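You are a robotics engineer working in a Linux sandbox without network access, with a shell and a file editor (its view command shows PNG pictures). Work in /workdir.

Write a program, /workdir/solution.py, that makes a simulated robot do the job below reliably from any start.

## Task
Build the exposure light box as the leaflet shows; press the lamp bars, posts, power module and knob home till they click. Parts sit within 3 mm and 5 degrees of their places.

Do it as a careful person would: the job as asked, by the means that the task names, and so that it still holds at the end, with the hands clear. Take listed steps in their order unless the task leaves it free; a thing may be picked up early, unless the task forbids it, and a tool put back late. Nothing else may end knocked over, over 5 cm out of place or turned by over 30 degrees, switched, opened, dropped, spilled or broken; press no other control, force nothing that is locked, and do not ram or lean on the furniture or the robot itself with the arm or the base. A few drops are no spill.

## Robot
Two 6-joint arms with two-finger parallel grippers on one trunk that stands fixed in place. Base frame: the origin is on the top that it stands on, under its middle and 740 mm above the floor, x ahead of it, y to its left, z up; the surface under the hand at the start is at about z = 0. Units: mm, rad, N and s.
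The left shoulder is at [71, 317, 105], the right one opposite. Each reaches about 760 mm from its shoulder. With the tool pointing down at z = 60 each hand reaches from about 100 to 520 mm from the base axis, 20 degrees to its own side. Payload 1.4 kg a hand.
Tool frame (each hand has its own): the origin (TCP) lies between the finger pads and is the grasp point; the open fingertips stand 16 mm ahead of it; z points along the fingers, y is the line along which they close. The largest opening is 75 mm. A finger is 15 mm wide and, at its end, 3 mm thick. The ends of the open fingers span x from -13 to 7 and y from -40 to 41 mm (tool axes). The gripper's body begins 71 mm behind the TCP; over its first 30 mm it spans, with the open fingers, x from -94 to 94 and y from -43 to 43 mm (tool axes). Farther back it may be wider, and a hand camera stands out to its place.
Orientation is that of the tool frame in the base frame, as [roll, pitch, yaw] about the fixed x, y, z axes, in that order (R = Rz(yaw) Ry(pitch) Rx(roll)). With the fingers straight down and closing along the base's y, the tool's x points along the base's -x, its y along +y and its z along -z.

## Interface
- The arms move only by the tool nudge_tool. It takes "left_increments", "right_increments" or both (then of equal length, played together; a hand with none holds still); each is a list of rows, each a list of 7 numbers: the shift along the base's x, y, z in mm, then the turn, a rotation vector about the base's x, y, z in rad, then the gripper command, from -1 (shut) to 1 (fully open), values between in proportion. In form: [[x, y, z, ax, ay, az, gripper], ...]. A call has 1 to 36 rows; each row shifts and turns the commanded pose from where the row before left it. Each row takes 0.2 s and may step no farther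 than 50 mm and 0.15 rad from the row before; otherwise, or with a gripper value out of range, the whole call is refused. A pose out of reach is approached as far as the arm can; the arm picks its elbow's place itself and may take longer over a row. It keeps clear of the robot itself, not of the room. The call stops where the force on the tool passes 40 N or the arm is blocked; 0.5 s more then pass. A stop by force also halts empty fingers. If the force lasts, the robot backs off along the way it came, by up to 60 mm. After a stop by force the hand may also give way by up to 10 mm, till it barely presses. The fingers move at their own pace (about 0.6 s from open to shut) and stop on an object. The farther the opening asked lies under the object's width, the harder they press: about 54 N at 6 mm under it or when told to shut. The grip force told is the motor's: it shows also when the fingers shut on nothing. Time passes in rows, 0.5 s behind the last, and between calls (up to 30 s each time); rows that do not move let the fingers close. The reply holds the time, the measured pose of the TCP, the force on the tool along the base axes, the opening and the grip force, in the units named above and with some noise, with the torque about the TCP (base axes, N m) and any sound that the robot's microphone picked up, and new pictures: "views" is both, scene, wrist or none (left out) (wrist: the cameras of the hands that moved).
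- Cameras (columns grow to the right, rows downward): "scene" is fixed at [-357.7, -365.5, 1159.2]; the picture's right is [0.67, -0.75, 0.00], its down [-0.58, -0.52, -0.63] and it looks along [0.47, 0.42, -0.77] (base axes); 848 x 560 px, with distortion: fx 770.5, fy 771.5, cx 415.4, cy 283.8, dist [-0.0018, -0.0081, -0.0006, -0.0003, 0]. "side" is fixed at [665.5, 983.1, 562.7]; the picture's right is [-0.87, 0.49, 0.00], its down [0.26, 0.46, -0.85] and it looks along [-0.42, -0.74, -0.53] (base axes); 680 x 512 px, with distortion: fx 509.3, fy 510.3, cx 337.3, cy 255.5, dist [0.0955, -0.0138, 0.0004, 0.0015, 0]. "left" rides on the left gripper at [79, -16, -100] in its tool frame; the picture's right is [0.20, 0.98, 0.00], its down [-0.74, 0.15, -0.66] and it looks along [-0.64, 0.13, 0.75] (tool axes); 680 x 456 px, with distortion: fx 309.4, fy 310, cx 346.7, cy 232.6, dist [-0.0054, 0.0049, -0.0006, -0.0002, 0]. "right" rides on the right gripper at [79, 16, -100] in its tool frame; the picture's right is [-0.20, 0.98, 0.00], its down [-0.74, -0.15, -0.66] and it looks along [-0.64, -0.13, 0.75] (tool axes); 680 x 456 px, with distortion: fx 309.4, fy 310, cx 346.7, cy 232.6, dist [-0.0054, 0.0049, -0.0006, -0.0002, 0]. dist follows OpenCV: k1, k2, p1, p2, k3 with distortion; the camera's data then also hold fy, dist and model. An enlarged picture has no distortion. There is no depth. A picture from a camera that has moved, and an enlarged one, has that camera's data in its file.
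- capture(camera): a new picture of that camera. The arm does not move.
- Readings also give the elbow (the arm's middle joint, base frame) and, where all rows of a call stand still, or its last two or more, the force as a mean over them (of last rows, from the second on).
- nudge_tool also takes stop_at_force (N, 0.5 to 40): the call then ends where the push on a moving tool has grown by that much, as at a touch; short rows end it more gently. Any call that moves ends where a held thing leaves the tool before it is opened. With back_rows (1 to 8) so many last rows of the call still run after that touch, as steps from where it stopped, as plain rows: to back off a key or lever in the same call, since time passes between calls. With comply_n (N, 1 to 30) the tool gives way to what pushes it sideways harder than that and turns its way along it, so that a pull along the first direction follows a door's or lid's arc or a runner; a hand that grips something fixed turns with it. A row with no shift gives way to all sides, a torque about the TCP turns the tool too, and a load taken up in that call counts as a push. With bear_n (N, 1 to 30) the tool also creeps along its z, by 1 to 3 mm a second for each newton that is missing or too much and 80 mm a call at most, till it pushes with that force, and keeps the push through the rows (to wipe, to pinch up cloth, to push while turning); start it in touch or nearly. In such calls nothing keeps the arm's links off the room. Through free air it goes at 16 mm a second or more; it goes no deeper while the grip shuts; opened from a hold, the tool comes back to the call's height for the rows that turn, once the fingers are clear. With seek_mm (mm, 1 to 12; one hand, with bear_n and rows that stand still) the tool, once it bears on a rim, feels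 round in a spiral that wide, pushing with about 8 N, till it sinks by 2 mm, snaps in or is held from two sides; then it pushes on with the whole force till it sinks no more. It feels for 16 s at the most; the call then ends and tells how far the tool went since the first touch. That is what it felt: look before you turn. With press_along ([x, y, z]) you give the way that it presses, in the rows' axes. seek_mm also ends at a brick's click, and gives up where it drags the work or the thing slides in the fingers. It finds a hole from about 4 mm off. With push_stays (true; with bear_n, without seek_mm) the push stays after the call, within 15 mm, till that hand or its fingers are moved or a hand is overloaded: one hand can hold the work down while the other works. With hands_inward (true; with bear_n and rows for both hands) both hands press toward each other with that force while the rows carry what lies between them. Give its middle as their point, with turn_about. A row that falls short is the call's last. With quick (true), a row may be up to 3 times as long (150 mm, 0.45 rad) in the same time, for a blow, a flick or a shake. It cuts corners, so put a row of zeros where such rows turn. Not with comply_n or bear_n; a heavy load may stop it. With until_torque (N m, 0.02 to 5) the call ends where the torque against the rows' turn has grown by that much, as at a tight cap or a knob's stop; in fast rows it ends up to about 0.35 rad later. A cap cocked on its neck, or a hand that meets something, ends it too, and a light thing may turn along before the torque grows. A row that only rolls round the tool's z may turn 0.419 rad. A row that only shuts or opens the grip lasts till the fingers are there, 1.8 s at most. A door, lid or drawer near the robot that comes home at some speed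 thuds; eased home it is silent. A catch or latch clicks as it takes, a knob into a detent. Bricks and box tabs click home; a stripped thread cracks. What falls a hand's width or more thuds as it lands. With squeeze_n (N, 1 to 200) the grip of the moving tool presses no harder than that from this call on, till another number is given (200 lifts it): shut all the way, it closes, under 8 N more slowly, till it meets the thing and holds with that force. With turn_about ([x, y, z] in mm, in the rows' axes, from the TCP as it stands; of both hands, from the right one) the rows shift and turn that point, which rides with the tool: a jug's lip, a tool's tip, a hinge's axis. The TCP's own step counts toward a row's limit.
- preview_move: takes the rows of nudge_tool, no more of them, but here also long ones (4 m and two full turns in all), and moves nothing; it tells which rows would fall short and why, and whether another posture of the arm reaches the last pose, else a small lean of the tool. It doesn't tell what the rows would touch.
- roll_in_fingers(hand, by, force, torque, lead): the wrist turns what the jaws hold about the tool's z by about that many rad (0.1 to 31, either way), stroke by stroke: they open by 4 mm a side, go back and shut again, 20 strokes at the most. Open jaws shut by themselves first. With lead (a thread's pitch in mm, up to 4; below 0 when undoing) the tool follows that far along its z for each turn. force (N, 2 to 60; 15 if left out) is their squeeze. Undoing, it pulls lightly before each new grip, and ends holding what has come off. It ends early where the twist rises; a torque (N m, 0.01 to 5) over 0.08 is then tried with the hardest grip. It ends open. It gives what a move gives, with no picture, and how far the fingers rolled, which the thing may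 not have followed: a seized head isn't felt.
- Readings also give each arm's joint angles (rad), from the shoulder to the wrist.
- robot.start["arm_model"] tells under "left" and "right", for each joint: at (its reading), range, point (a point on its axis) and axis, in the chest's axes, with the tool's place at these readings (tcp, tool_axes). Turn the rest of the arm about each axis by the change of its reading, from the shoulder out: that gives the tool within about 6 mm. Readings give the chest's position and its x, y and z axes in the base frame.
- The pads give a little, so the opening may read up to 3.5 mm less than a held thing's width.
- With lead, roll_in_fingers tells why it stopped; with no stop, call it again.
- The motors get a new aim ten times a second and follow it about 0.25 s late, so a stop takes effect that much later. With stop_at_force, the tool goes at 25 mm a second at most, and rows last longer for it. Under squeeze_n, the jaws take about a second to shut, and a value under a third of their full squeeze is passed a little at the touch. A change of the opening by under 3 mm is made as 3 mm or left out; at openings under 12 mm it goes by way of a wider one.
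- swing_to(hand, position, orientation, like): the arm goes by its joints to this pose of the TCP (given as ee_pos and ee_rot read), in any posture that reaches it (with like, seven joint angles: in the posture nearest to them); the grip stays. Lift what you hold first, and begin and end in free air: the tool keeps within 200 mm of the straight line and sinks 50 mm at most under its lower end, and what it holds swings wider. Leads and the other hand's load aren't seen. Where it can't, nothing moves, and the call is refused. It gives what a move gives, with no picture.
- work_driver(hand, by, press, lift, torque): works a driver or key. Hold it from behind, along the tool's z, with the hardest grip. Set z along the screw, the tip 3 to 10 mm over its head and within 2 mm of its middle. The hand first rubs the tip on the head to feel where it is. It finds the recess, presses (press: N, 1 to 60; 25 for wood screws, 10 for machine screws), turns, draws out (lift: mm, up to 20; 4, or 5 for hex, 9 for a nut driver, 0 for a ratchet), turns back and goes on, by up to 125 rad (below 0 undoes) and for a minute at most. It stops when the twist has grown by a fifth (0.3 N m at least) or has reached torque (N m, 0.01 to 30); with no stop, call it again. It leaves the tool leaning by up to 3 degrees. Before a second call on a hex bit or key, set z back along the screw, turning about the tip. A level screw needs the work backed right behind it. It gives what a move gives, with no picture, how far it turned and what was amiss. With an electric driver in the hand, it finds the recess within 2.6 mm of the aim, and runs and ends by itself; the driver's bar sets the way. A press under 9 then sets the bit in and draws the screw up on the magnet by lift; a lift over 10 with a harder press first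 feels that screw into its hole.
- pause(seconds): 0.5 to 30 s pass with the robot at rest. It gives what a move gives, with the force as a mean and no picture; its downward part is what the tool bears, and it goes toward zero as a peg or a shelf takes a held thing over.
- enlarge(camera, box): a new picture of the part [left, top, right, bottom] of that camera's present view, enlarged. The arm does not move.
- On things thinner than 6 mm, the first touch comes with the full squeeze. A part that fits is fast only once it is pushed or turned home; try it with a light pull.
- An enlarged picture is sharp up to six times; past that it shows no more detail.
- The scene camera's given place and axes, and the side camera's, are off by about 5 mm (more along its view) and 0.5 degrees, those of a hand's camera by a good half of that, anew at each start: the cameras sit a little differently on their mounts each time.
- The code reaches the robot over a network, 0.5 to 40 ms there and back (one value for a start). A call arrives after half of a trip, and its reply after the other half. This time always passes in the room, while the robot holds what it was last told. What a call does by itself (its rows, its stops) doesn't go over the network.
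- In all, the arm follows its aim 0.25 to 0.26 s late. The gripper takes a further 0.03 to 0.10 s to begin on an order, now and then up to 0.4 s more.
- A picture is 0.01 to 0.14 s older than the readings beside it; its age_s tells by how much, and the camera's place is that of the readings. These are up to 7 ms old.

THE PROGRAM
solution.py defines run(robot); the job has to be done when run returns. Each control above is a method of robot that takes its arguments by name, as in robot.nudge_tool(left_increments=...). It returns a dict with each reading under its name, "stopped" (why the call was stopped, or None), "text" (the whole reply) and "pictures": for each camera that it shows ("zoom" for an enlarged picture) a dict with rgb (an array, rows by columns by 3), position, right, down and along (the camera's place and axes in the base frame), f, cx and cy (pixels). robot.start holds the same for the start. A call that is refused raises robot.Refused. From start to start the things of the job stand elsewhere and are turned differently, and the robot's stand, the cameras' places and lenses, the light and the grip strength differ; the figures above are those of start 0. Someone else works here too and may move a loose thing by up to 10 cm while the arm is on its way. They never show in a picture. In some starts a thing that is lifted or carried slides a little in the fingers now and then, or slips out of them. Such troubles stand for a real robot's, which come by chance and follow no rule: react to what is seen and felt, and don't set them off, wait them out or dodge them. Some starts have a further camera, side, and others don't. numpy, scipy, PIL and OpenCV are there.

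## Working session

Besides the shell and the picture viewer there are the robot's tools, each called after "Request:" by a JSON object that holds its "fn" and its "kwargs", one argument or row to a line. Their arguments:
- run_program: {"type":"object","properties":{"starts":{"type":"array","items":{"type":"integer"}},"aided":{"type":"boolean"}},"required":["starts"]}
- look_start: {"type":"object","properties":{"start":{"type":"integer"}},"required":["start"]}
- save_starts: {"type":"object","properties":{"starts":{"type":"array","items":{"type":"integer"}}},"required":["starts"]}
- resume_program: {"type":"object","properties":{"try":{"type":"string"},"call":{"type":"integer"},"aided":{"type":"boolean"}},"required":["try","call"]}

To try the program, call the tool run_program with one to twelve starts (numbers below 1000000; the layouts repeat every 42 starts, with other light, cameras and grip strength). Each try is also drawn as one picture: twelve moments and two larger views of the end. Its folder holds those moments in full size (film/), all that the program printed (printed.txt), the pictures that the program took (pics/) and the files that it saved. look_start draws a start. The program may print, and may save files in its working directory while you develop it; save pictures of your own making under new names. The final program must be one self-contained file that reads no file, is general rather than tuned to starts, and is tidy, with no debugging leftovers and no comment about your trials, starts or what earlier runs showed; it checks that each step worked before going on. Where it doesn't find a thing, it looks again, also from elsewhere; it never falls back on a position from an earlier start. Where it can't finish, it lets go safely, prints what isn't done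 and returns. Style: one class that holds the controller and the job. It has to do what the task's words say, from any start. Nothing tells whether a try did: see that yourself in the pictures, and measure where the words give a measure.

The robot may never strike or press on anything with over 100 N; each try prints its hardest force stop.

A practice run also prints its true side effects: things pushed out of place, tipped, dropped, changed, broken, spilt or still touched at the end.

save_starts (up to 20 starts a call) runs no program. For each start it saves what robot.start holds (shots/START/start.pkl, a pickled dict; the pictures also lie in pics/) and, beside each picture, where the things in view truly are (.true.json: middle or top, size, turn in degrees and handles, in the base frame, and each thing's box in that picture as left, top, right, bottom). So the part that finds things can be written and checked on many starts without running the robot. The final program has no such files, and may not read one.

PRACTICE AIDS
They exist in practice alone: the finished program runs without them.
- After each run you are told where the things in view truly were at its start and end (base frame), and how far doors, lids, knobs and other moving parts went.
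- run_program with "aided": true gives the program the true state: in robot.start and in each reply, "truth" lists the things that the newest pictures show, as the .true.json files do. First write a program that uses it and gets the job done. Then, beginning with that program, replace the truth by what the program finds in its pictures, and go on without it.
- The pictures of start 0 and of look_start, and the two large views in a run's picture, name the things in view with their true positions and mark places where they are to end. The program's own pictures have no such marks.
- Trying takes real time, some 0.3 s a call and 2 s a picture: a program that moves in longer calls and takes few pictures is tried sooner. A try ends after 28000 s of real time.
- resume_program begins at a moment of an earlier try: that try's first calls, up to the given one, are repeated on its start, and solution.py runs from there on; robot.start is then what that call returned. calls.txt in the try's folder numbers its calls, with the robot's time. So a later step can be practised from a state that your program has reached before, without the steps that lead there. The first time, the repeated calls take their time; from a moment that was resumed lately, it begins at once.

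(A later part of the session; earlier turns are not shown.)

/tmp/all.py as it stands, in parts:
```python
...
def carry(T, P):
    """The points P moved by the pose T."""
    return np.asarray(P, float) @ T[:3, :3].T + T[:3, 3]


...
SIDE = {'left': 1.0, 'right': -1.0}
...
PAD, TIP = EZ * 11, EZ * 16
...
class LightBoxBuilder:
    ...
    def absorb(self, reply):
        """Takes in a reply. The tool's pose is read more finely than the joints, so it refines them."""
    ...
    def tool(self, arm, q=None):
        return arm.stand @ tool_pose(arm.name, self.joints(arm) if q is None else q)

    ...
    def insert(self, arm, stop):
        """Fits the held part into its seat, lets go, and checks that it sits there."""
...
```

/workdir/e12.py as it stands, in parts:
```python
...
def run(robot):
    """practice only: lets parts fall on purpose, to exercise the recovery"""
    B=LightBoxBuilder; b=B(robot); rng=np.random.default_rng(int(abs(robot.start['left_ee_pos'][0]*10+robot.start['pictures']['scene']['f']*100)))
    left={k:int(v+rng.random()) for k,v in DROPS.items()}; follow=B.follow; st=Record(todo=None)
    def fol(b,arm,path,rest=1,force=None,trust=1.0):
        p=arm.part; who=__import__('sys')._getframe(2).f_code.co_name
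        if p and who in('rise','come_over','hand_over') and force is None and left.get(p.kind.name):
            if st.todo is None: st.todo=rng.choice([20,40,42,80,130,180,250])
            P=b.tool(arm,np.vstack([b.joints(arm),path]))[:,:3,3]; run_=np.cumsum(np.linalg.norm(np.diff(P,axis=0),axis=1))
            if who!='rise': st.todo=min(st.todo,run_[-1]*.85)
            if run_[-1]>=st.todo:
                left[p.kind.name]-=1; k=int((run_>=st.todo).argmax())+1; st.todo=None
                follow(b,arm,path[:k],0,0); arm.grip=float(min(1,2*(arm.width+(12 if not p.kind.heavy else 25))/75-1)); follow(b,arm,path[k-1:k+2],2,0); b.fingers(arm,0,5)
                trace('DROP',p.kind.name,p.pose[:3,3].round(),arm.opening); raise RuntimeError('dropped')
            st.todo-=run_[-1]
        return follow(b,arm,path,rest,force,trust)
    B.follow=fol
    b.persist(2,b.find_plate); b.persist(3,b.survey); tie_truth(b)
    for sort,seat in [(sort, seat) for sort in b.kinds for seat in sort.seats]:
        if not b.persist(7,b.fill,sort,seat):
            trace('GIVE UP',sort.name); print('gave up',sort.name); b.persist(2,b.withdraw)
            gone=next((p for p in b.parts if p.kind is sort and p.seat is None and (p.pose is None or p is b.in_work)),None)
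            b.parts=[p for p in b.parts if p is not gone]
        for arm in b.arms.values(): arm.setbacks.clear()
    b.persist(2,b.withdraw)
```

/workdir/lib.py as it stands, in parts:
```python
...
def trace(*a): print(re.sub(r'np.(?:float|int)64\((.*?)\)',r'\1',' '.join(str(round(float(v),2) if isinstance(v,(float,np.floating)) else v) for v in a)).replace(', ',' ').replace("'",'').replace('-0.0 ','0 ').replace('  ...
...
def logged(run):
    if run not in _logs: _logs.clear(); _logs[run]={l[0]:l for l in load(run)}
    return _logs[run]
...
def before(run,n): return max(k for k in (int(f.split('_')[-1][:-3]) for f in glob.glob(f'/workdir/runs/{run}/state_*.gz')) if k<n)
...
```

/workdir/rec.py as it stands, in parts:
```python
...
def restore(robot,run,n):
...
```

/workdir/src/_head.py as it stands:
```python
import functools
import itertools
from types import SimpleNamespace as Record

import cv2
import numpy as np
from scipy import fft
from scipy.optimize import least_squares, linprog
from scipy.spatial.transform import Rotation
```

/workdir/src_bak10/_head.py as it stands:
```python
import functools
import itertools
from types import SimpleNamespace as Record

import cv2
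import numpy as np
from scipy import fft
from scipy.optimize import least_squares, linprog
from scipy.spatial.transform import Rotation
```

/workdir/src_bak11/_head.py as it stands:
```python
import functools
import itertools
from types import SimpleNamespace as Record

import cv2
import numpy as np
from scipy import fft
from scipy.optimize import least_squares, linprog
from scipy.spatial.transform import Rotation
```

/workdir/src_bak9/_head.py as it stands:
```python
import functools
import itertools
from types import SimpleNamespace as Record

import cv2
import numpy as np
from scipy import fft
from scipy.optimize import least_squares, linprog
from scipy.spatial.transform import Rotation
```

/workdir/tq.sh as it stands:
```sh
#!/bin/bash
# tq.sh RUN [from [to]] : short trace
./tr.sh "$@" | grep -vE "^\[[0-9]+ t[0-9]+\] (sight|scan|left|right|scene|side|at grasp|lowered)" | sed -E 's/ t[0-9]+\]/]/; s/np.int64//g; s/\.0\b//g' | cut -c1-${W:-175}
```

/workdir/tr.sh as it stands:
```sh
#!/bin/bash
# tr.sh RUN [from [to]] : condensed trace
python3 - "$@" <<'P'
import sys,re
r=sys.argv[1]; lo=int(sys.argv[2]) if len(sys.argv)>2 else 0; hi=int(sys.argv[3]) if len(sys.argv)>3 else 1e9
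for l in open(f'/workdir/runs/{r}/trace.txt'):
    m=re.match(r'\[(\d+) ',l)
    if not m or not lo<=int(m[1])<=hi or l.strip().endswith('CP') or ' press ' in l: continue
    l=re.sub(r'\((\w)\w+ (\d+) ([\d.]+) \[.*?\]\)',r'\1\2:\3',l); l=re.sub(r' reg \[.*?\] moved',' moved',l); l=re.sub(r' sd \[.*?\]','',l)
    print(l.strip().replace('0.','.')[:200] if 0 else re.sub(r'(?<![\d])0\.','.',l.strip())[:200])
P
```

```bash
cd /workdir && W=260 ./tq.sh 030_start86 1240 1400; python3 - <<'E'
import sys; sys.path.insert(0,'/workdir')
from lib import *
L=logged('030_start86')
for n in range(1322,1334):
    _,name,kw,r,dt=L[n]
    rows=[ (k,len(v),np.round(np.sum(v,0)[:3])) for k,v in kw.items() if 'increments' in k]
    print(n,name,rows,r.get('t'),r.get('stopped'),r.get('heard'),[ (h,r[h+'_ee_pos'],r[h+'_ft_force']) for h in SIDE if h+'_ee_pos' in r], [(t['name'],t['centre']) for t in r.get('truth') or [] if t['name'] in('power module',)])
E
```

```text
[1247] shut 3.2 [-1.4 -.7 1.7 .2 .2 -]
[1253] hold 3.2 [.95] .96 [s98:.95 r99:.96 s12:.92] moved [2.3 .3 -2.1 .3 -.4 .1] true ([1.1 -.9 -.3] .4 5)
[1253] plan short wall .35 [(right [105 0 93] 30 34.8 )]
[1260] hold 3.2 [.84 .84 .84] .91 [s276:.89 s258:.81 l217:.79 r104:.93] moved [-.6 1.5 .1 .2 .3 .4] true ([.6 .1 .3] -.1 0)
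[1267] hold 3.2 [.86] .89 [s271:.91 s259:.85 l213:.78 r106:.95] moved [2.3 -.4 0 -.1 0 -.3] true ([0 -.6 -.6] -.2 0)
[1274] hold 3.2 [.86] .9 [s272:.91 s259:.84 l214:.78 r107:.96] moved [-.2 .4 .2 0 -.1 -.1] true ([-.4 .2 .3] .4 0)
[1276] land 0 [-1.1 .4 1.3 1.1 -.1 -.1] -2.79 [1.4 .3 2.4]
[1281] hold 3.2 [.84 .84 .84] .9 [s270:.89 s259:.81 l213:.78 r107:.95] moved [-.8 -.2 .2 0 .2 .1] true ([-.5 -.5 -] .3 1)
[1281]   seen [-1.9 .3 1.5 1.1 .1 -] -2.94
[1289] hold 3.2 [.86] .89 [s269:.91 s260:.86 l214:.77 r106:.95] moved [.6 -.1 -.2 0 -.1 -.1] true ([-.4 -.6 -.3] .4 0)
[1291] land 1 [-.2 .3 -4.2 .4 .1 .1] 3.68 [-.3 -.2  .6]
[1296] hold 3.2 [.86] .89 [s259:.88 s250:.87 l210:.78 r107:.98] moved [-.5 .2 -3.8 .1 0 ] true ([-.3 .1 -.5] .5 1)
[1296]   seen [-.7 .4 -8 .5 .1 .1] 7.34
[1308] SEATED short wall False [-.4 0 .3 0 -.2 .1]
[1308] plan glass top 2.33 [(right [-290 8 9] 30 5.7 [0 0 0]) (right [ 0 102] 30 12.9 )]
[1312] inspect glass top [129] .95 .9 [r371:.95 s108:.95 s46:.9] moved [ -.4 .1 .2 -.1 ] true ([-.5 -.8 .4] .4 0)
[1312] plan glass top 2.33 [(right [-290 8 9] 30 5.9 [0 0 0]) (right [ 0 102] 30 12.9 )]
[1322] shut 18.4 [-1.3 .3 .7 .1 .1 -]
[1325] DROP glass top [-292.    7.   30.] 
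[1325] MISHAP RuntimeError(dropped)
[1339] make out glass top 5 [(.92 375 [-284 0 17]) (.46 -29 [-309 27 17]) (.92 375 [-284 0 17]) (.3 -188 [-258 -27 23]) (.4 -78 [-310 -27 22]) (.3 -188 [-258 -27 23
[1351] make out glass top 5 [(.92 450 [-284 0 17]) (.35 -80 [-382 1 17]) (.43 -65 [-309 25 18]) (.92 451 [-284 0 18]) (.89 412 [-285 0 19]) (.92 451 [-284 0 18]) (.16
[1351] study [450 193] .92 .91 [s528:.95 l467:.92 l502:.94 r449:.87] [-. -.  1.] true ([.2 -.2 1.3] .3 0)
[1351] plan glass top 2.39 [(right [-284 0 10] 30 6.7 [0 0 0]) (right [ 0 102] 30 12.9 )]
[1355] inspect glass top [144] .93 .93 [r365:.93 s100:.96 s147:.91] moved [.3 .4 -.6 0 .1 ] true ([.5 .2 .8] .3 0)
[1355] plan glass top 2.41 [(right [-284 0 10] 30 6.1 [0 0 0]) (right [ 0 102] 30 12.9 )]
[1367] shut 18.4 [-2.8 -.9 .3 0 .2 ]
[1374] hold 18.4 [.91] .89 [l289:.93 r183:.86 s100:.94 s74:.92] moved [3.8 .4 -1.4 -.1 0 -.1] true ([-.9 .2 .7] .4 5)
[1374] plan glass top .83 [(right [ 0 102] 30 13.4 )]
[1381] hold 18.4 [.89] .96 [s309:.94 l365:.9 s222:.91 r188:.79] moved [-2.2 -1.8 -5.7 -2.2 .4 .5] true ([-.1 .1 .5] -.4 3)
[1388] hold 18.4 [.9] .95 [s335:.93 l368:.92 s211:.93 r188:.8] moved [1.7 .4 0 -.1 0 -.3] true ([0 -.2 .1] .2 0)
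[1395] hold 18.4 [.9] .95 [s335:.93 l368:.92 s210:.93 r189:.81] moved [-.1 0 -.1 -.1 0 ] true ([.3 -.5 .8] .3 0)
[1397] land 0 [.2 .6 -2.9 .2 .1 -.2] 2.31 [ 2.1 -1.9 -1.5]
1322 nudge_tool [('right_increments', 6, array([0., 0., 0.]))] 2117.9 None None [('left', [480.7, 37.9, 463.1], [-0.7, 0.5, -0.7]), ('right', [456.3, 4.2, 27.1], [0.7, -0.5, 1.3])] [('power module', [347.0, -131.0, 38.0])]
1323 nudge_tool [('right_increments', 5, array([ 0.,  1., 27.]))] 2119.4 None None [('left', [480.7, 37.9, 463.1], [-1.0, -0.3, -1.6]), ('right', [449.5, -1.3, 38.8], [-0.4, -2.0, -3.5])] [('power module', [347.0, -131.0, 38.0])]
1324 nudge_tool [('right_increments', 3, array([0., 0., 0.]))] 2120.8 None None [('left', [480.7, 37.9, 463.1], [-0.2, -0.5, -2.2]), ('right', [454.9, 3.8, 46.8], [0.7, -0.1, -0.4])] [('power module', [347.0, -131.0, 38.0])]
1325 nudge_tool [('right_increments', 5, array([0., 0., 0.]))] 2122.5 None None [('left', [480.7, 37.9, 463.1], [-0.4, 0.7, -0.6]), ('right', [455.1, 4.8, 47.7], [-0.5, 0.2, -0.4])] [('power module', [347.0, -131.0, 38.0])]
1326 nudge_tool [('left_increments', 3, array([0., 0., 0.]))] 2123.6 None None [('left', [480.7, 37.9, 463.1], [0.5, 0.5, -0.6]), ('right', [455.1, 4.8, 47.7], [-0.2, -0.4, 0.2])] [('power module', [347.0, -131.0, 38.0])]
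1327 nudge_tool [('right_increments', 3, array([0., 0., 0.]))] 2124.8 None None [('left', [480.7, 37.9, 463.1], [-1.4, -0.3, -1.2]), ('right', [455.1, 4.8, 47.7], [-1.0, -0.7, -0.8])] [('power module', [347.0, -131.0, 38.0])]
1328 nudge_tool [('left_increments', 29, array([-314.,  480., -156.]))] 2131.1 None None [('left', [167.6, 515.4, 306.8], [0.0, -0.1, -0.5]), ('right', [455.1, 4.8, 47.7], [0.4, 0.5, 0.2])] [('power module', [347.0, -131.0, 38.0])]
1329 nudge_tool [('right_increments', 22, array([-278., -502.,  237.]))] 2136.1 None None [('left', [167.6, 515.4, 306.8], [-0.2, -0.5, 0.7]), ('right', [177.4, -495.4, 286.8], [0.8, -0.3, 0.2])] [('power module', [361.0, -153.0, 38.0])]
1330 enlarge [] None None None [] [('power module', [361.0, -153.0, 38.0])]
1331 enlarge [] None None None [] [('power module', [361.0, -153.0, 38.0])]
1332 nudge_tool [('left_increments', 17, array([  68., -357.,  -55.]))] 2141.7 None None [('left', [235.3, 158.4, 251.0], [0.7, 0.6, 0.1]), ('right', [177.5, -495.4, 286.8], [-0.1, 0.1, -0.8])] [('power module', [361.0, -153.0, 38.0])]
1333 enlarge [] None None None [] [('power module', [361.0, -153.0, 38.0])]
```

```bash
cd /workdir && cat > t63.py <<'E'
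# jumps of things far from both hands
from lib import *
import sys
for run in sys.argv[1:]:
    run=run.replace('runs/','')
    try: L=logged(run)
    except Exception as e: continue
    prev=None; out=[]; pos={h:None for h in SIDE}
    for n in sorted(L):
        r=L[n][3]; th=r.get('truth')
        if 'left_ee_pos' in r: old,pos=pos,{h:np.array(r[h+'_ee_pos']) for h in SIDE}
        if not th: continue
        if prev:
            for name in {t['name'] for t in th}:
                A=[t for t in prev if t['name']==name]; B=[t for t in th if t['name']==name]
                d=lambda a,b:np.linalg.norm(np.subtract(a['centre'],b['centre']))
                gone=[a for a in A if min([d(a,b) for b in B])>6]; new=[b for b in B if not A or min([d(a,b) for a in A])>6]
                for a in gone:
                    for b in new:
                        near=min(np.linalg.norm(np.array(a['centre'])-p) for p in old.values() if p is not None)
                        if d(a,b)<130 and abs(a['centre'][2]-b['centre'][2])<10 and a['centre'][2]<50 and near>70: out.append((n,name,a['centre'],b['centre'],round(near)))
        prev=th
    print(run,len(L),out,flush=True)
E
nproc; ls -d runs/02[3-8]_* runs/030_* | xargs -P 3 -n 4 python3 t63.py 2>&1 | cut -c1-420
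```

```text
2
023_start6 50 []
023_start7 53 []
023_start8 58 []
023_start9 42 []
023_start0 1012 [(892, 'glass top', [563.0, 478.0, 17.0], [551.0, 476.0, 22.0], 81)]
023_start13 991 [(895, 'glass top', [448.0, 46.0, 17.0], [437.0, 40.0, 23.0], 82)]
023_start15 56 []
023_start2 53 []
024_start11 28 [(876, 'glass top', [802.0, 444.0, 17.0], [794.0, 442.0, 17.0], 96), (877, 'glass top', [794.0, 442.0, 17.0], [783.0, 441.0, 21.0], 97), (884, 'glass top', [783.0, 441.0, 21.0], [787.0, 436.0, 17.0], 96)]
023_start4 48 []
025_start44 919 [(123, 'pressure lid', [530.0, -420.0, 28.0], [536.0, -390.0, 28.0], 278)]
023_start10 1074 [(950, 'glass top', [496.0, 512.0, 17.0], [488.0, 512.0, 25.0], 86)]
023_start11 970 []
025_start46 1194 []
025_start59 1044 [(918, 'glass top', [553.0, 701.0, 17.0], [544.0, 696.0, 21.0], 112), (919, 'glass top', [544.0, 696.0, 21.0], [535.0, 692.0, 27.0], 111)]
023_start12 971 [(872, 'glass top', [570.0, 544.0, 17.0], [561.0, 541.0, 23.0], 80)]
025_start53 1099 [(930, 'glass top', [801.0, 444.0, 17.0], [761.0, 443.0, 18.0], 96), (951, 'glass top', [760.0, 443.0, 17.0], [752.0, 435.0, 17.0], 95), (972, 'glass top', [752.0, 435.0, 17.0], [745.0, 412.0, 17.0], 94), (997, 'glass top', [742.0, 411.0, 19.0], [733.0, 406.0, 23.0], 82)]
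025_start64 997 [(891, 'glass top', [518.0, 572.0, 17.0], [509.0, 567.0, 23.0], 83)]
025_start70 401 []
026_start46 698 []
026_start44 1214 []
026_start70 1153 [(1047, 'glass top', [472.0, 650.0, 17.0], [463.0, 646.0, 23.0], 84)]
026_start50 1041 [(884, 'glass top', [395.0, 266.0, 17.0], [380.0, 268.0, 25.0], 81)]
027_start48 930 [(837, 'glass top', [420.0, 39.0, 17.0], [409.0, 33.0, 24.0], 86)]
026_start51 1227 [(118, 'pressure lid', [431.0, 22.0, 28.0], [420.0, 50.0, 28.0], 267), (1099, 'glass top', [409.0, 645.0, 17.0], [403.0, 636.0, 26.0], 80)]
027_start49 929 [(856, 'glass top', [467.0, 571.0, 17.0], [462.0, 568.0, 22.0], 108)]
027_start60 979 [(875, 'glass top', [574.0, 647.0, 17.0], [564.0, 641.0, 22.0], 113)]
027_start57 951 [(843, 'glass top', [489.0, 629.0, 17.0], [478.0, 624.0, 24.0], 86)]
026_start58 1135 [(458, 'power module', [227.0, 306.0, 21.0], [248.0, 354.0, 21.0], 94), (1040, 'glass top', [435.0, 536.0, 17.0], [426.0, 535.0, 24.0], 82)]
027_start61 916 [(816, 'glass top', [491.0, 401.0, 17.0], [481.0, 403.0, 21.0], 82)]
027_start62 979 [(871, 'glass top', [452.0, 460.0, 17.0], [441.0, 461.0, 25.0], 80)]
028_start70 1346 []
028_start56 1321 [(73, 'lamp bar', [273.0, -86.0, 17.0], [280.0, -7.0, 17.0], 107)]
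028_start44 2237 [(81, 'lamp bar', [384.0, -434.0, 17.0], [368.0, -436.0, 17.0], 106), (81, 'lamp bar', [384.0, -434.0, 17.0], [400.0, -391.0, 17.0], 106), (1699, 'lamp bar', [392.0, -220.0, 42.0], [386.0, -220.0, 41.0], 76)]
028_start63 1103 [(1084, 'long wall', [372.0, 374.0, 41.0], [389.0, 294.0, 49.0], 99)]
030_start67 1427 [(1221, 'glass top', [706.0, 448.0, 17.0], [700.0, 447.0, 23.0], 86), (1222, 'glass top', [700.0, 447.0, 23.0], [690.0, 445.0, 31.0], 87), (1268, 'glass top', [692.0, 441.0, 17.0], [685.0, 440.0, 22.0], 106), (1269, 'glass top', [685.0, 440.0, 22.0], [681.0, 433.0, 29.0], 106)]
028_start65 1185 [(1063, 'long wall', [487.0, 552.0, 21.0], [491.0, 558.0, 21.0], 454)]
028_start66 1166 [(489, 'power module', [117.0, -120.0, 12.0], [99.0, -49.0, 12.0], 109)]
030_start68 1532 [(346, 'timer knob', [160.0, 20.0, 10.0], [91.0, 49.0, 10.0], 590), (1337, 'glass top', [462.0, 472.0, 17.0], [451.0, 470.0, 24.0], 89), (1386, 'glass top', [482.0, 464.0, 17.0], [473.0, 468.0, 24.0], 122)]
030_start71 1222 [(1021, 'glass top', [419.0, 573.0, 17.0], [409.0, 570.0, 23.0], 84)]
030_start69 1549 [(1184, 'glass top', [502.0, 613.0, 17.0], [497.0, 608.0, 22.0], 83)]
030_start86 2341 [(715, 'corner post', [416.0, -519.0, 19.0], [340.0, -465.0, 19.0], 454), (1323, 'glass top', [444.0, 119.0, 17.0], [436.0, 112.0, 24.0], 116), (1324, 'glass top', [436.0, 112.0, 24.0], [436.0, 112.0, 17.0], 115), (1329, 'lamp bar', [419.0, -177.0, 36.0], [426.0, -208.0, 36.0], 186), (1329, 'lamp bar', [419.0, -177.0, 36.0], [534.0, -209.0, 36.0], 186), (1329, 'lamp bar', [419.0, -177.0, 36.0], [498.
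030_start88 1384 [(211, 'lamp bar', [346.0, -486.0, 17.0], [301.0, -446.0, 17.0], 94), (1185, 'glass top', [378.0, 60.0, 17.0], [370.0, 55.0, 23.0], 87)]
```

```bash
cd /workdir
cat ed.py t61.py; sed -n 120,175p lib.py; W=230 ./tq.sh 030_start69 300 480 | grep -vE "make out|hold|land|press"; cat runs/030_start68/printed.txt
```

```text
import glob
def sub(name,*pairs):
    p=glob.glob(f'/workdir/src/{name}*.py')[0] if not name.endswith('.py') else '/workdir/'+name
    s=open(p).read()
    for a,b in zip(pairs[::2],pairs[1::2]):
        assert s.count(a)==1,(s.count(a),a)
        s=s.replace(a,b)
    open(p,'w').write(s)
def method(name,meth,text):
    """replace a whole def (method or function)"""
    import re
    p=glob.glob(f'/workdir/src/{name}*.py')[0]; s=open(p).read()
    m=re.search(r'^( *)def %s\(.*?(?=\n+(?:\1(?:def |# ---|@)|\S)|\n*\Z)'%meth,s,re.S|re.M); assert m,meth
    open(p,'w').write(s[:m.start()]+text.strip('\n')+s[m.end():])
from lib import *
import sys
run,n,ki=sys.argv[1],int(sys.argv[2]),int(sys.argv[3]); b=restore(None,run,before(run,n)); k=b.kinds[ki]
seat=next(s for s in k.seats if not b.filled(k,s)); p=min((p for p in b.parts if p.kind is k and p.seat is None),key=lambda p:p is not b.in_work)
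trace('part',p.pose[:3,3],'base',carry(inv(b.stand),carry(p.pose,k.middle)),(inv(b.stand)@p.pose)[:3,:3].T.round(2).tolist())
G=(k.turns[:,None]@k.grasps).reshape(-1,4,4); W=np.tile(k.widths,len(k.turns)); stops=[s for s in b.stops(k,[p],seat,[],TWISTS)[::len(k.turns)]]
for arm in b.arms.values():
    reach,clear=b.reach_costs(arm,stops,G,W)
    for pl in (0,1):
        ok=[];n1=n2=0
        for s,r,c in zip(stops,reach,clear):
            if s.place!=pl: continue
            some=(r<np.inf)&(c>.3); n1+=(r<np.inf).sum(); n2+=some.sum(); ok+=list(b.hand_room(arm,s,p,G[some],W[some]))
        trace(arm.name,'take' if pl else 'put',n1,n2,(np.array(ok)>.3).sum(),max(ok,default=0))
print(b.plan(k,seat) is not None)
if len(sys.argv)>4:
    arm=b.arms['left']; s=next(s for s in stops if s.place==1); r,c=b.reach_costs(arm,[s],G,W); some=(r[0]<np.inf); print(b.headroom,some.sum(),np.sort(c[0][some])[::-1][:10],s.pose[2,3],ground(s.pose[:3,3]))
    some&=c[0]>.3; q=b.solve(arm,s.pose@G[some])[0]
    for i,bd in enumerate(b.bodies(p)): print(i,b.clearance(arm,q,40,[bd],alone=True).max().round(),end='; ')
    """builder as at picture call n (state from the checkpoint before); pictures come from the log"""
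    L=logged(run); c=max(k for k in (int(f.split('_')[-1][:-3]) for f in glob.glob(f'/workdir/runs/{run}/state_*.gz')) if k<n)
    while L[n][1]!='nudge_tool': n-=1
    pics={}; m=n+1
    while m in L and L[m][1]!='nudge_tool': pics[L[m][2]['camera']]=dec(list(L[m][3]['pictures'].values())[0]); m+=1
    get=lambda camera,box=None: dict(pictures={'zoom':pics[camera],camera:pics[camera]})
    b=restore(Record(enlarge=get,capture=get,nudge_tool=lambda **k:L[n][3]),run,c); b.absorb(L[n][3]); _R.truth=[t for k in range(n,m) for t in L[k][3].get('truth') or []]
    if hasattr(b,'K'): b.K=kit_from_seats(b,L)
    b.pictures=lambda names,points,margin:b.__dict__.__setitem__('shots',[b.register(b.picture(k,points),points.mean(0)) for k in pics]) or b.shots
    return b
def before(run,n): return max(k for k in (int(f.split('_')[-1][:-3]) for f in glob.glob(f'/workdir/runs/{run}/state_*.gz')) if k<n)
def cmds(run,h,lo,hi):
    L=logged(run); cp=before(run,lo); b=restore(None,run,cp); arm=b.arms[h]; T=tool_pose(h,arm.aim); trace(run,'made up',made_up(arm.error),'bias',arm.bias)
    for n in range(cp+1,hi+1):
        rows=L[n][2].get(h+'_increments')
        if rows:
            for r in rows: T=turned(T,np.array(r[:6]),T[:3,3])
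            b.absorb(L[n][3]); f=lambda q:(q*1000).round().astype(int).tolist()
            if n>=lo: trace(n,len(rows),'cmd',f(solve_arm(h,T)[0]),'read',f(arm.read),'true',f(b.joints(arm)),'cmd-read',told(motion(arm.read_pose,T)),arm.force)
            if L[n][3]['stopped'] or any('out of reach' in k for k in L[n][3]): T=arm.read_pose
def shots_between(run,lo,hi,cp):
    L=logged(run); cur={}; get=lambda camera,box=None: dict(pictures={'zoom':cur['p'],camera:cur['p']})
    b=restore(Record(enlarge=get,capture=get),run,cp); out=[]; m=lo
    while L[m][1]!='nudge_tool': m-=1
    for n in range(m,hi+1):
        if L[n][1]=='nudge_tool': b.absorb(L[n][3])
        elif n>=lo and L[n][2]['camera'] in b.cameras: cur['p']=dec(list(L[n][3]['pictures'].values())[0]); out.append(b.picture(L[n][2]['camera'])); out[-1].n=n
    _R.truth=list({(t['name'],*t['centre']):t for n in range(lo,hi+1) for t in L[n][3].get('truth') or []}.values())
    return b,out
[303] touch left 1.14 [-1.3 .9 -.9 .2 .2 .1] 5.92
[304] slide [5.6 -2.5 0  0 ] -37.15
[307] MISHAP RuntimeError(no arm could take a lamp bar as it lay)
[331] study [68 4 -14 -33] .65 .73 [l208:.64 l291:.61 l200:.68 s120:.71] [. . 1.] true ([.9 35.4 .3] -.2 0)
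[331] MISHAP RuntimeError(no arm could take a lamp bar as it lay)
[338] touch left 1.22 [.3 0 -1.4 .1 .1 .1] 5.23
[339] slide [18.7 -212.8 0  0 ] -38.17
[343] MISHAP RuntimeError(no arm could take a lamp bar as it lay)
[345] plan lamp bar 1.96 [(left [154 -188 9] 0 7.8 [0 0 0]) (left [ -54 33] 0 2.8 )]
[349] inspect lamp bar [-3 -3 -3 -3] .11 .01 [s208:.14 l213:.12 s144:.04] moved [-2.2 .3 16.6 2.8 179.2 -3.8] true ([20.1 -156.6 .6] -.1 0)
[370] study [136 52 64 66] .92 .67 [l237:.92 l125:.94 s99:.93 l124:.92] [ .   -.01  1.  ] true ([.3 -.1 .2] -.3 0)
[375] touch left 1.21 [-.7 .8 -1.4 -.2 .2 ] 4.29
[376] slide [8.8 6.9 0  0 ] -36.98
[379] MISHAP RuntimeError(no arm could take a lamp bar as it lay)
[404] study [186 56 69 41] .89 .83 [l260:.92 r280:.87 l233:.86 s98:.92] [ . -.  1.] true ([.3 0 .2] -.3 0)
[404] MISHAP RuntimeError(no arm could take a lamp bar as it lay)
[411] touch left 1.22 [-1 1.3 -.9 .2 -.1 -.3] 6.33
[412] slide [8.5 9.5 0  0 ] -37
[415] MISHAP RuntimeError(no arm could take a lamp bar as it lay)
[441] study [76 58 37 172] .9 .77 [r299:.84 r224:.97 l155:.93 s99:.92] [ .   -.01  1.  ] true ([.4 0 .1] -.3 0)
[441] MISHAP RuntimeError(no arm could take a lamp bar as it lay)
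[441] GIVE UP lamp bar
[445] plan power module 1.48 [(left [156 -301 -1] 1 11 [0 0 0]) (left [-55 -120 33] 0 4.8 )]
[448] inspect power module [99 -3 -1 5] .93 .91 [l222:.92 s198:.94] moved [.4 0 .9 .5 .1 -] true ([-.4 -.7 .2] .3 0)
[448] plan power module 1.47 [(left [156 -301 ] 0 12 [0 0 0]) (left [-55 -120 33] 0 4.8 )]
[458] shut 27.2 [1.5 1.5 -.4 .1 .2 -.2]
[463] plan power module .6 [(left [-55 -120 33] 0 4.2 )]
Mishap: dropped
Mishap: the left arm was stopped: stopped in row 5 (left hand): the held thing left the tool; the commanded pose is now the measured one
Mishap: the right arm was stopped: row 1 (row 1: the arm would meet the robot's body; short by 6.0 mm and 0.017 rad)
Mishap: the right arm was stopped: row 1 (row 1: the arm would meet the robot's body; short by 7.0 mm and 0.035 rad)
Mishap: dropped
Mishap: no arm could take a power module as it lay
Mishap: dropped
Mishap: no arm could take a timer knob as it lay
Mishap: no arm could take a timer knob as it lay
Mishap: no arm could take a timer knob as it lay
Mishap: no arm could take a timer knob as it lay
Mishap: no arm could take a timer knob as it lay
Mishap: no arm could take a timer knob as it lay
gave up timer knob
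Mishap: dropped
Mishap: the left arm was stopped: stopped in row 4 (left hand): the force on the tool passed its limit at 63 N (the readings are from after the stop); the commanded pose is now the measured one
Mishap: dropped
Mishap: dropped
Mishap: dropped
```

```bash
cd /workdir && grep -n "MISHAP\|DROP" runs/030_start68/trace.txt | cut -c1-150; W=230 ./tq.sh 030_start68 60 260 | grep -vE "hold|land|press" | cut -c1-220
```

```text
50:[80 t199] DROP lamp bar [ 206. -112.   81.] 0.0
52:[80 t199] MISHAP RuntimeError(dropped)
97:[200 t396] MISHAP RuntimeError(the left arm was stopped: stopped in row 5 (left hand): the held thing left the tool; the commanded pose is now the 
153:[327 t606] MISHAP RuntimeError("the right arm was stopped: row 1 (row 1: the arm would meet the robots body; short by 6.0 mm and 0.017 rad)")
161:[336 t618] MISHAP RuntimeError("the right arm was stopped: row 1 (row 1: the arm would meet the robots body; short by 7.0 mm and 0.035 rad)")
197:[418 t727] DROP power module [ -54. -121.   60.] 0.0
199:[418 t727] MISHAP RuntimeError(dropped)
208:[453 t834] MISHAP RuntimeError(no arm could take a power module as it lay)
264:[616 t1186] DROP timer knob [ 127. -278.  119.] 0.0
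266:[616 t1186] MISHAP RuntimeError(dropped)
275:[658 t1322] MISHAP RuntimeError(no arm could take a timer knob as it lay)
281:[690 t1432] MISHAP RuntimeError(no arm could take a timer knob as it lay)
286:[702 t1477] MISHAP RuntimeError(no arm could take a timer knob as it lay)
292:[734 t1580] MISHAP RuntimeError(no arm could take a timer knob as it lay)
297:[746 t1623] MISHAP RuntimeError(no arm could take a timer knob as it lay)
303:[779 t1733] MISHAP RuntimeError(no arm could take a timer knob as it lay)
403:[1007 t2041] DROP long wall [-293. -112.   33.] 3.0
404:[1007 t2041] MISHAP RuntimeError(dropped)
408:[1018 t2061] MISHAP RuntimeError(the left arm was stopped: stopped in row 4 (left hand): the force on the tool passed its limit at 63 N (the readi
446:[1131 t2202] DROP short wall [-288. -213.   59.] 0.0
447:[1131 t2202] MISHAP RuntimeError(dropped)
520:[1346 t2546] DROP glass top [-219.   52.  172.] 0.0
522:[1346 t2546] MISHAP RuntimeError(dropped)
559:[1447 t2696] DROP pressure lid [170.  23. 167.] 0.0
561:[1447 t2696] MISHAP RuntimeError(dropped)
[62] inspect lamp bar [73 2 12 10] .88 .91 [l243:.85 s111:.94] moved [.5 .9 -.3 -.7 -.1 -.4] true ([-.5 1.2 .1] -.4 0)
[62] plan lamp bar 2.37 [(left [250 -208 9] 0 7.9 [0 0 0]) (left [ 54 33] 0 2.8 )]
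[72] shut 15.1 [-1.1 .4 .9 .2 -.1 -.1]
[77] plan lamp bar .91 [(left [ 54 33] 0 3.4 )]
[80] DROP lamp bar [ 206. -112.   81.] 
[80] travel: dropped
[80] MISHAP RuntimeError(dropped)
[93] make out lamp bar 5 [(.69 71 [271 -194 19]) (.61 43 [271 -193 18]) (.6 37 [271 -194 17]) (.61 43 [271 -193 18]) (.52 8 [279 -189 17]) (.56 22 [259 -201 19
[104] make out lamp bar 5 [(.66 76 [271 -194 19]) (.51 6 [270 -192 19]) (.57 31 [272 -195 18]) (.6 52 [270 -194 19]) (.54 19 [277 -192 16]) (.52 12 [278 -189 20.
[104] study [80 38 50 216] .91 .88 [r304:.9 l297:.87 s116:.91 r242:.98] [-.  .  1.] true ([-.8 -.1 .9] 0 0)
[104] plan lamp bar 2.41 [(left [271 -194 10] 10 9.4 [0 0 0]) (left [ 54 33] 10 3.5 )]
[107] inspect lamp bar [81] .93 .89 [l244:.94 s100:.92] moved [-1 .4 -.4 0 0 ] true ([-1.8 .4 .5] 0 0)
[107] plan lamp bar 2.41 [(left [270 -194 10] 10 9.1 [0 0 0]) (left [ 54 33] 10 3.5 )]
[117] shut 15.1 [-.1 1.5 -.7 .2 0 -.1]
[122] plan lamp bar 6.91 [(left [-423 -323 ] 10 3.5 4) (left [-423 -323 ] 10 8.5 4) (left [ 54 33] 10 3.5 )]
[129] plan lamp bar 2.34 [(left [-424 -323 ] 10 8.5 [0 0 0]) (left [ 54 33] 10 3.5 )]
[133] inspect lamp bar [135 -2 22 8] .89 .88 [s288:.91 l240:.84 s96:.98] moved [.8 -.7 .4 0 .1 ] true ([-.3 0 .4] .3 0)
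[133] plan lamp bar 2.33 [(left [-424 -324 ] 10 8.9 [0 0 0]) (left [ 54 33] 10 3.5 )]
[144] shut 15 [-.3 -1 .2 -.1 .2 -.1]
[150] plan lamp bar .9 [(left [ 54 33] 10 3.7 )]
[186] SEATED lamp bar True [-.1 .4 .3 .1 0 .1]
[186] plan lamp bar 2.26 [(left [214 -119 9] 10 8.9 [0 0 0]) (left [ 18 33] 10 3.5 )]
[186] travel: no clear way for the left arm
[189] inspect lamp bar [34 8 7 -4] .83 .98 [l188:.84] moved [-.6 .1 .1 1.4 .2 ] true ([-.3 -.1 .5] .5 0)
[189] plan lamp bar 2.25 [(left [214 -119 10] 10 8.8 [0 0 0]) (left [ 18 33] 10 3.5 )]
[198] shut 14.8 [-1.4 2.4 .4 .1 0 -]
[200] MISHAP RuntimeError(the left arm was stopped: stopped in row 5 (left hand): the held thing left the tool; the commanded pose is now the measured one)
[213] make out lamp bar 5 [(.67 54 [213 -117 19]) (.63 39 [212 -117 18]) (.93 136 [212 -117 17]) (.66 45 [212 -118 17]) (.66 46 [212 -118 18]) (.66 45 [212 -118 
[224] make out lamp bar 5 [(.68 71 [213 -118 19]) (.55 23 [213 -118 18]) (.93 193 [213 -118 17]) (.65 57 [213 -118 17]) (.68 71 [213 -118 19]) (.51 5 [209 -118 1
[224] study [193 23 57 66] .93 .9 [r313:.93 r279:.94 l183:.89 s51:.97] [-.  .  1.] true ([-.4 -.5 .2] -.4 0)
[224] plan lamp bar 2.78 [(left [213 -118 9] 0 8.1 [0 0 0]) (left [ 18 33] 0 2.8 )]
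[226] inspect lamp bar [32] .8 .98 [l193:.8] moved [-.1 .4 .3 1.3 .2 .1] true ([-.5 -.3 .6] -.3 0)
[226] plan lamp bar 2.75 [(left [212 -118 10] 1 8.1 [0 0 0]) (left [ 18 33] 0 2.8 )]
[235] shut 15.2 [-3.2 2.5 -2.2 0 .4 -.1]
[239] plan lamp bar 1.06 [(left [ 18 33] 0 1.8 )]
```

```bash
cd /workdir && cat > calls.py <<'E'
from lib import *
import sys
run,lo,hi=sys.argv[1],int(sys.argv[2]),int(sys.argv[3]); L=logged(run); b=restore(None,run,before(run,hi))
for n in range(lo,hi+1):
    _,name,kw,r,dt=L[n]
    if name!='nudge_tool': print(n,name,kw.get('camera')); continue
    h=next(k for k in kw if 'incr' in k).split('_')[0]; b.absorb(r); a=b.arms[h]
    trace(n,h,len(kw[h+'_increments']),'tip',carry(b.tool(a),TIP).round(),'z',b.tool(a)[:3,2].round(2),'q',a.read,'F',a.force,a.opening,r.get('heard',''),(r['stopped'] or '')[:50],[(t['name'],carry(b.K,t['centre']).round().tolist(),t['tilt']) for t in r.get('truth') or [] if t['name'] in sys.argv[4:]])
E
python3 calls.py 030_start68 1004 1024 'long wall'; sed -n 400,412p runs/030_start68/trace.txt | cut -c1-200;  python3 calls.py 030_start68 318 342; sed -n 146,164p runs/030_start68/trace.txt | cut -c1-200
```

```text
1004 left 6 tip [-367. -110.   49.] z [-0.65 -0.01 -0.76] q [ 0.55  0.1   0.46  0.51  0.6  -0.83] F [-0.2  0.3 -0.6] 3.1   [(long wall [-290.0 -144.0 41.0] 0) (long wall [-290.0 -109.0 41.0] 0)]
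1005 left 4 tip [-367. -111.   67.] z [-0.65 -0.01 -0.76] q [ 0.55  0.08  0.41  0.59  0.6  -0.83] F [ 1.4  0.8 -0.5] 3.1   [(long wall [-290.0 -144.0 41.0] 0) (long wall [-290.0 -111.0 58.0] 1)]
1006 left 4 tip [-367. -111.   70.] z [-0.65 -0.01 -0.76] q [ 0.55  0.08  0.4   0.6   0.6  -0.83] F [ 1.  -0.2  0.6] 16.1   [(long wall [-290.0 -144.0 41.0] 0) (long wall [-291.0 -111.0 41.0] 0)]
1007 left 5 tip [-368. -111.   71.] z [-0.65 -0.01 -0.76] q [ 0.55  0.08  0.4   0.6   0.61 -0.83] F [ 0.4 -0.8  0.5] 3.0   [(long wall [-290.0 -144.0 41.0] 0) (long wall [-291.0 -110.0 41.0] 0)]
1008 left 3 tip [-368. -111.   71.] z [-0.65 -0.01 -0.76] q [ 0.55  0.08  0.4   0.6   0.61 -0.83] F [0.9 0.4 0.6] 3.0   [(long wall [-290.0 -144.0 41.0] 0) (long wall [-291.0 -110.0 41.0] 0)]
1009 left 6 tip [-367. -113.  103.] z [-0.65 -0.02 -0.76] q [ 0.55  0.06  0.29  0.73  0.61 -0.83] F [-0.3 -0.3 -0.6] 3.0   [(long wall [-290.0 -144.0 41.0] 0) (long wall [-290.0 -113.0 73.0] 1)]
1010 right 3 tip [ 99. -80. 138.] z [-0.51 -0.   -0.86] q [ 0.81  0.66 -0.71  1.24  0.37 -0.7 ] F [-1.3 -0.3 -0.8] 35.2   [(long wall [-290.0 -144.0 41.0] 0) (long wall [-290.0 -113.0 73.0] 1)]
1011 left 34 tip [ 75.  78. 158.] z [ 0.66  0.09 -0.75] q [-0.25  0.69 -0.82  1.32 -0.66  1.3 ] F [ 3.1 -0.4  0.6] 3.0   [(long wall [-290.0 -144.0 41.0] 0) (long wall [-2.0 78.0 128.0] 6)]
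1012 right 16 tip [136. 152. 299.] z [-0.91  0.29 -0.3 ] q [ 0.41  0.64 -0.69  0.5   0.79 -1.75] F [-0.4  0.   0.6] 35.2   [(long wall [-290.0 -144.0 41.0] 0) (long wall [-2.0 79.0 128.0] 6)]
1013 left 1 tip [ 75.  78. 158.] z [ 0.66  0.09 -0.75] q [-0.25  0.69 -0.82  1.32 -0.66  1.3 ] F [-0.1  0.1  0.4] 3.0   [(long wall [-290.0 -144.0 41.0] 0) (long wall [-2.0 79.0 128.0] 6)]
1014 enlarge scene
1015 enlarge right
1016 capture left
1017 enlarge side
1018 left 7 tip [ 96.  99. 101.] z [ 0.68  0.02 -0.74] q [-0.26  1.02 -1.19  1.43 -0.71  1.29] F [-1.1  0.2 -0.6] 3.0  stopped in row 4 (left hand): the force on the too [(long wall [-290.0 -144.0 41.0] 0) (long wall [26.0 97.0 70.0] 2)]
1019 left 3 tip [96. 98. 98.] z [ 0.67  0.02 -0.74] q [-0.27  1.02 -1.18  1.43 -0.7   1.29] F [ 0.   0.1 -0.1] 2.9   [(long wall [-290.0 -144.0 41.0] 0) (long wall [26.0 95.0 67.0] 1)]
1020 left 12 tip [ 96.  95. 124.] z [ 0.69  0.05 -0.73] q [-0.27  0.83 -0.91  1.3  -0.71  1.28] F [-4.5  0.5 -2. ] 3.0   [(long wall [-290.0 -144.0 41.0] 0) (long wall [22.0 93.0 100.0] 4)]
1021 left 6 tip [ 96.  95. 161.] z [ 0.71  0.1  -0.7 ] q [-0.26  0.77 -0.92  1.29 -0.73  1.28] F [-0.4  0.5 -1.2] 3.0   [(long wall [-290.0 -144.0 41.0] 0) (long wall [22.0 95.0 134.0] 8)]
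1022 right 3 tip [136. 152. 299.] z [-0.91  0.29 -0.3 ] q [ 0.41  0.64 -0.69  0.5   0.79 -1.75] F [ 0.  -0.3  0.2] 35.2   [(long wall [-290.0 -144.0 41.0] 0) (long wall [23.0 95.0 134.0] 8)]
1023 left 7 tip [ 80.  75. 176.] z [ 0.65  0.11 -0.75] q [-0.27  0.68 -0.88  1.36 -0.65  1.3 ] F [ 0.5  0.5 -0.8] 3.0   [(long wall [-290.0 -144.0 41.0] 0) (long wall [4.0 76.0 156.0] 9)]
1024 right 23 tip [ 99. -78. 298.] z [-0.72  0.41 -0.56] q [ 0.73  0.23 -0.41  0.81  0.26  0.71] F [0.1 0.2 0.7] 35.2   [(long wall [-290.0 -144.0 41.0] 0) (long wall [4.0 76.0 156.0] 9)]
[1001 t2030] sight 0.79 0.83 [(scene 190 0.91 [-0.3 0.3 0.4]) (side 215 0.83 [0.1 0 -0.1]) (right 87 0.59 [0 0 0.1]) (left 89 0.68 [-0.2 -0.4 0.7])] reg [(scene [0.0 0 0.0] 0) (right [-0.4 -0.9 -1.5] 
[1003 t2034] at grasp [-0.14 -0.89  0.23]
[1004 t2036] shut 3.1 [-1.7 0.5 0.8 0.4 0.4 -0.0]
[1007 t2041] DROP long wall [-293. -112.   33.] 3.0
[1007 t2041] MISHAP RuntimeError(dropped)
[1010 t2045] CP
[1010 t2045] plan long wall 3.4 [(left [0.0 80.0 93.0] 40 11.4 2.2)]
[1017 t2058] hold 3.0 [0.22 0.71 0.69] 0.76 [(right 245 0.7 [0.0 -0.1 0.1]) (side 269 0.63 [-0.1 0.1 -0.1]) (scene 97 0.81 [0.1 0 0.3]) (left 94 0.88 [0.0 0 0.1])] reg [(scene [0.2 0.6 -0.2] 15) (righ
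[1018 t2061] MISHAP RuntimeError(the left arm was stopped: stopped in row 4 (left hand): the force on the tool passed its limit at 63 N (the readings are from after the stop); the commanded pose is no
[1022 t2068] CP
[1022 t2068] plan long wall 4.84 [(left [0.0 80.0 93.0] 41 10.1 3.6)]
[1029 t2076] hold 3.0 [0.75 0.75 0.61] 0.87 [(right 325 0.78 [-0.1 0 0.1]) (side 250 0.62 [0.1 0 -0.1]) (scene 111 0.82 [0.0 0 0.0]) (left 95 0.9 [-0.7 -0.5 -0.1])] reg [(scene [0.0 0.4 0.1] 31) (righ
[1036 t2081] hold 3.0 [0.79 0.79 0.79] 0.88 [(right 317 0.79 [0.0 0 0.1]) (side 248 0.73 [0.1 0 -0.1]) (left 92 0.9 [-0.4 -0.4 0.1]) (scene 94 0.84 [0 0 -0.0])] reg [(scene [0.0 0.4 0.1] 47) (right [-
318 enlarge left
319 enlarge side
320 right 26 tip [ 318. -238.   49.] z [-0.29  0.24 -0.93] q [ 1.02 -0.41  0.86  0.78 -0.04 -0.75] F [0.4 0.1 0.3] 11.6   []
321 enlarge scene
322 enlarge right
323 enlarge side
324 right 1 tip [ 318. -237.   50.] z [-0.29  0.24 -0.92] q [ 1.02 -0.42  0.86  0.78 -0.04 -0.75] F [ 0.  -0.1 -0.5] 30.6   []
325 right 13 tip [ 244. -336.   51.] z [-0.76 -0.11 -0.64] q [ 1.1  -0.68  1.15  0.34  0.46 -0.45] F [-0.2 -0.5 -0.9] 30.6   []
326 left 24 tip [-334. -287.  287.] z [-0.57  0.28 -0.77] q [ 1.2  -0.38 -0.11  1.3  -0.05  0.1 ] F [ 0.2 -0.8 -1.3] 31.0   []
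327 right 2 tip [ 244. -335.   51.] z [-0.76 -0.11 -0.64] q [ 1.1  -0.68  1.15  0.34  0.46 -0.45] F [-1.   0.3  0.1] 30.6   []
328 left 3 tip [-334. -287.  287.] z [-0.57  0.28 -0.77] q [ 1.2  -0.38 -0.11  1.3  -0.05  0.1 ] F [-0.8 -0.8 -0.8] 31.0   []
329 right 3 tip [ 244. -335.   51.] z [-0.76 -0.11 -0.64] q [ 1.1  -0.68  1.15  0.34  0.46 -0.45] F [-0.5 -0.1  0.7] 30.6   []
330 right 11 tip [ 298. -253.   55.] z [-0.57  0.1  -0.82] q [ 0.9  -0.61  0.99  0.66  0.28 -1.  ] F [ 0.7 -0.7 -0.2] 30.6   []
331 enlarge scene
332 enlarge right
333 enlarge side
334 right 1 tip [ 298. -253.   55.] z [-0.57  0.1  -0.82] q [ 0.9  -0.61  0.99  0.66  0.28 -1.  ] F [0.3 0.3 0.8] 30.6   []
335 right 9 tip [ 267. -332.   51.] z [-0.76 -0.11 -0.64] q [ 1.01 -0.78  1.18  0.46  0.52 -0.52] F [-1.4  0.  -1.1] 30.6   []
336 right 2 tip [ 267. -332.   51.] z [-0.76 -0.11 -0.64] q [ 1.01 -0.78  1.18  0.46  0.52 -0.52] F [-0.8  0.1  0. ] 30.6   []
337 left 3 tip [-334. -287.  287.] z [-0.57  0.28 -0.77] q [ 1.2  -0.38 -0.11  1.3  -0.05  0.1 ] F [0.  0.3 0.3] 31.0   []
338 right 3 tip [ 267. -332.   51.] z [-0.76 -0.11 -0.64] q [ 1.01 -0.78  1.18  0.46  0.52 -0.52] F [ 0.4  0.  -0.4] 30.6   []
339 right 6 tip [ 268. -333.   83.] z [-0.76 -0.11 -0.64] q [ 1.   -0.8   1.05  0.61  0.53 -0.53] F [ 0.5 -0.1 -0.4] 30.6   []
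340 right 6 tip [ 268. -332.  118.] z [-0.76 -0.11 -0.64] q [ 1.01 -0.79  0.91  0.74  0.52 -0.53] F [-0.4 -0.2 -0.3] 30.6   []
341 right 12 tip [ 329. -247.  100.] z [-0.5   0.35 -0.79] q [ 1.08 -0.83  0.95  0.83 -0.07 -0.93] F [ 0.  -0.6  0.2] 30.6   []
342 enlarge scene
[319 t587] CP
[319 t587] plan lamp bar 4.61 [(right [294.0 -330.0 0.0] 50 6.4 [0 0 0]) (right [0.0 -54.0 33.0] 50 1.9 0.0)]
[323 t594] inspect lamp bar [104 35 24 48] 0.97 0.73 [(right 255 0.98 [1.0 -0.3 0.3]) (scene 135 0.97 [0 -0.4 -0.2]) (side 16 0.82 [-0.3 0.5 0.0])] moved [0.1 -0.7 -0.1 -2.9 -0.3 -0.1] true ([-0.2 0.7
[323 t594] CP
[323 t594] plan lamp bar 4.56 [(right [294.0 -331.0 0.0] 50 7.1 [0 0 0]) (right [0.0 -54.0 33.0] 50 1.9 0.0)]
[325 t600] travel: the right arm was stopped: row 12 (row 12: the arm would meet the robots body; short by 8.0 mm and 0.035 rad)
[327 t606] travel: the right arm was stopped: row 1 (row 1: the arm would meet the robots body; short by 6.0 mm and 0.017 rad)
[327 t606] MISHAP RuntimeError("the right arm was stopped: row 1 (row 1: the arm would meet the robots body; short by 6.0 mm and 0.017 rad)")
[329 t608] CP
[329 t608] plan lamp bar 5.36 [(right [294.0 -331.0 0.0] 50 0.8 [0 0 0]) (right [0.0 -54.0 33.0] 50 1.9 0.0)]
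[333 t612] inspect lamp bar [71 25 -4 26] 0.95 0.76 [(right 271 0.96 [1.1 0.2 0.6]) (side 16 0.94 [-0.3 0.5 0.0]) (scene 2 0.67 [0.1 -0.5 -0.1])] moved [0.4 0.1 0.1 0.2 -0.2 -0.1] true ([0.1 0.9 0.4] 
[333 t612] CP
[333 t612] plan lamp bar 6.02 [(right [294.0 -331.0 0.0] 50 0.9 [0 0 0]) (right [0.0 -54.0 33.0] 50 0.4 0.0)]
[335 t617] travel: the right arm was stopped: row 8 (row 8: the arm would meet the robots body; short by 3.0 mm and 0.017 rad)
[336 t618] travel: the right arm was stopped: row 1 (row 1: the arm would meet the robots body; short by 7.0 mm and 0.035 rad)
[336 t618] MISHAP RuntimeError("the right arm was stopped: row 1 (row 1: the arm would meet the robots body; short by 7.0 mm and 0.035 rad)")
[340 t623] CP
[340 t623] plan lamp bar 7.75 [(right [294.0 -331.0 0.0] 50 7.1 [0 0 0]) (right [0.0 -54.0 33.0] 50 1.9 0.0)]
[344 t627] inspect lamp bar [71 17 19 23] 0.96 0.89 [(right 262 0.97 [0.8 -1.9 -1.1]) (side 14 0.86 [0.2 -0.3 -0.0]) (scene 6 0.65 [-0.2 1.5 0.3])] moved [0.6 1.6 -0.1 -0.5 -0.3 0.1] true ([0.7 2.5 0.
```

```bash
cd /workdir && sed -n 407p runs/030_start68/trace.txt; python3 - <<'E'
import sys; sys.path.insert(0,'/workdir')
from lib import *
L=logged('030_start68'); print(np.array(L[1018][2]['left_increments'])); print(L[1018][3]['text'][:900])
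b=restore(None,'030_start68',1010); a=b.arms['left']; print(a.hold, a.error[:6])
E
```

```text
[1017 t2058] hold 3.0 [0.22 0.71 0.69] 0.76 [(right 245 0.7 [0.0 -0.1 0.1]) (side 269 0.63 [-0.1 0.1 -0.1]) (scene 97 0.81 [0.1 0 0.3]) (left 94 0.88 [0.0 0 0.1])] reg [(scene [0.2 0.6 -0.2] 15) (right [0.6 1.5 -0.6] 296) (left [0.1 1.6 0.1] 60) (side [0.6 1.6 -0.1] 309)] moved [-4.6 0.1 -21.2 -0.3 0.2 0.2] sd [0.3 0.1 0.1 0.1 0.1 0.1] true ([-3.3 -0.8 -0.5] 0.2 6)
[[  9.4  -11.06 -36.55   0.01   0.07  -0.01  -1.  ]
 [  9.4  -11.06 -36.55   0.01   0.07  -0.01  -1.  ]
 [  0.     0.     0.     0.     0.     0.    -1.  ]
 [ -9.6    6.96  40.13  -0.01  -0.07   0.    -1.  ]
 [ -9.6    6.96  40.13  -0.01  -0.07   0.    -1.  ]
 [  1.46   5.09  -4.75   0.01  -0.02   0.    -1.  ]
 [  0.     0.     0.     0.     0.     0.    -1.  ]]
t: 2060.6
left_ee_pos: [555.5, 87.1, 124.6]
left_ee_rot: [2.974, 0.746, 1.408]
left_ft_force: [-1.1, 0.2, -0.6]
left_ft_torque: [-0.07, -0.04, -0.01]
left_opening: 3.0
left_finger_force: 59.0
left_joint angles: [0.265, 1.016, 0.0, 0.384, 1.429, 0.866, -1.286]
left_elbow: [296.0, 236.1, 243.9]
right_ee_pos: [597.3, 26.7, 297.9]
right_ee_rot: [-1.887, 0.148, -0.37]
right_ft_force: [-0.1, -0.7, -0.3]
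right_ft_torque: [0.01, -0.02, 0.01]
right_opening: 35.2
right_finger_force: 0.1
right_joint angles: [0.407, 0.641, 0.0, 0.885, 0.497, 0.78, -1.745]
right_elbow: [223.1, -229.9, 316.8]
left joints allow a turn about the tool's z of: [0.698, 0.0]
chest position: [0.0, -0.1, 105.1]
chest axes: [[1.0, 0.0, 0.0], [0.0, 1.0, 0.0], [0.0, 0.0, 1.0]]
stops so far: 1, the hardest at 63 N
stopped in row 4 (left hand): the force on the tool passed its limit at 63 N (the readings are from after the stop); 
[[-0.77 -0.   -0.64 81.51]
 [ 0.    1.    0.    0.  ]
 [ 0.64 -0.   -0.77 -3.87]
 [ 0.    0.    0.    1.  ]] [ 0.    0.    0.01  0.07 -0.01 -0.03]
```

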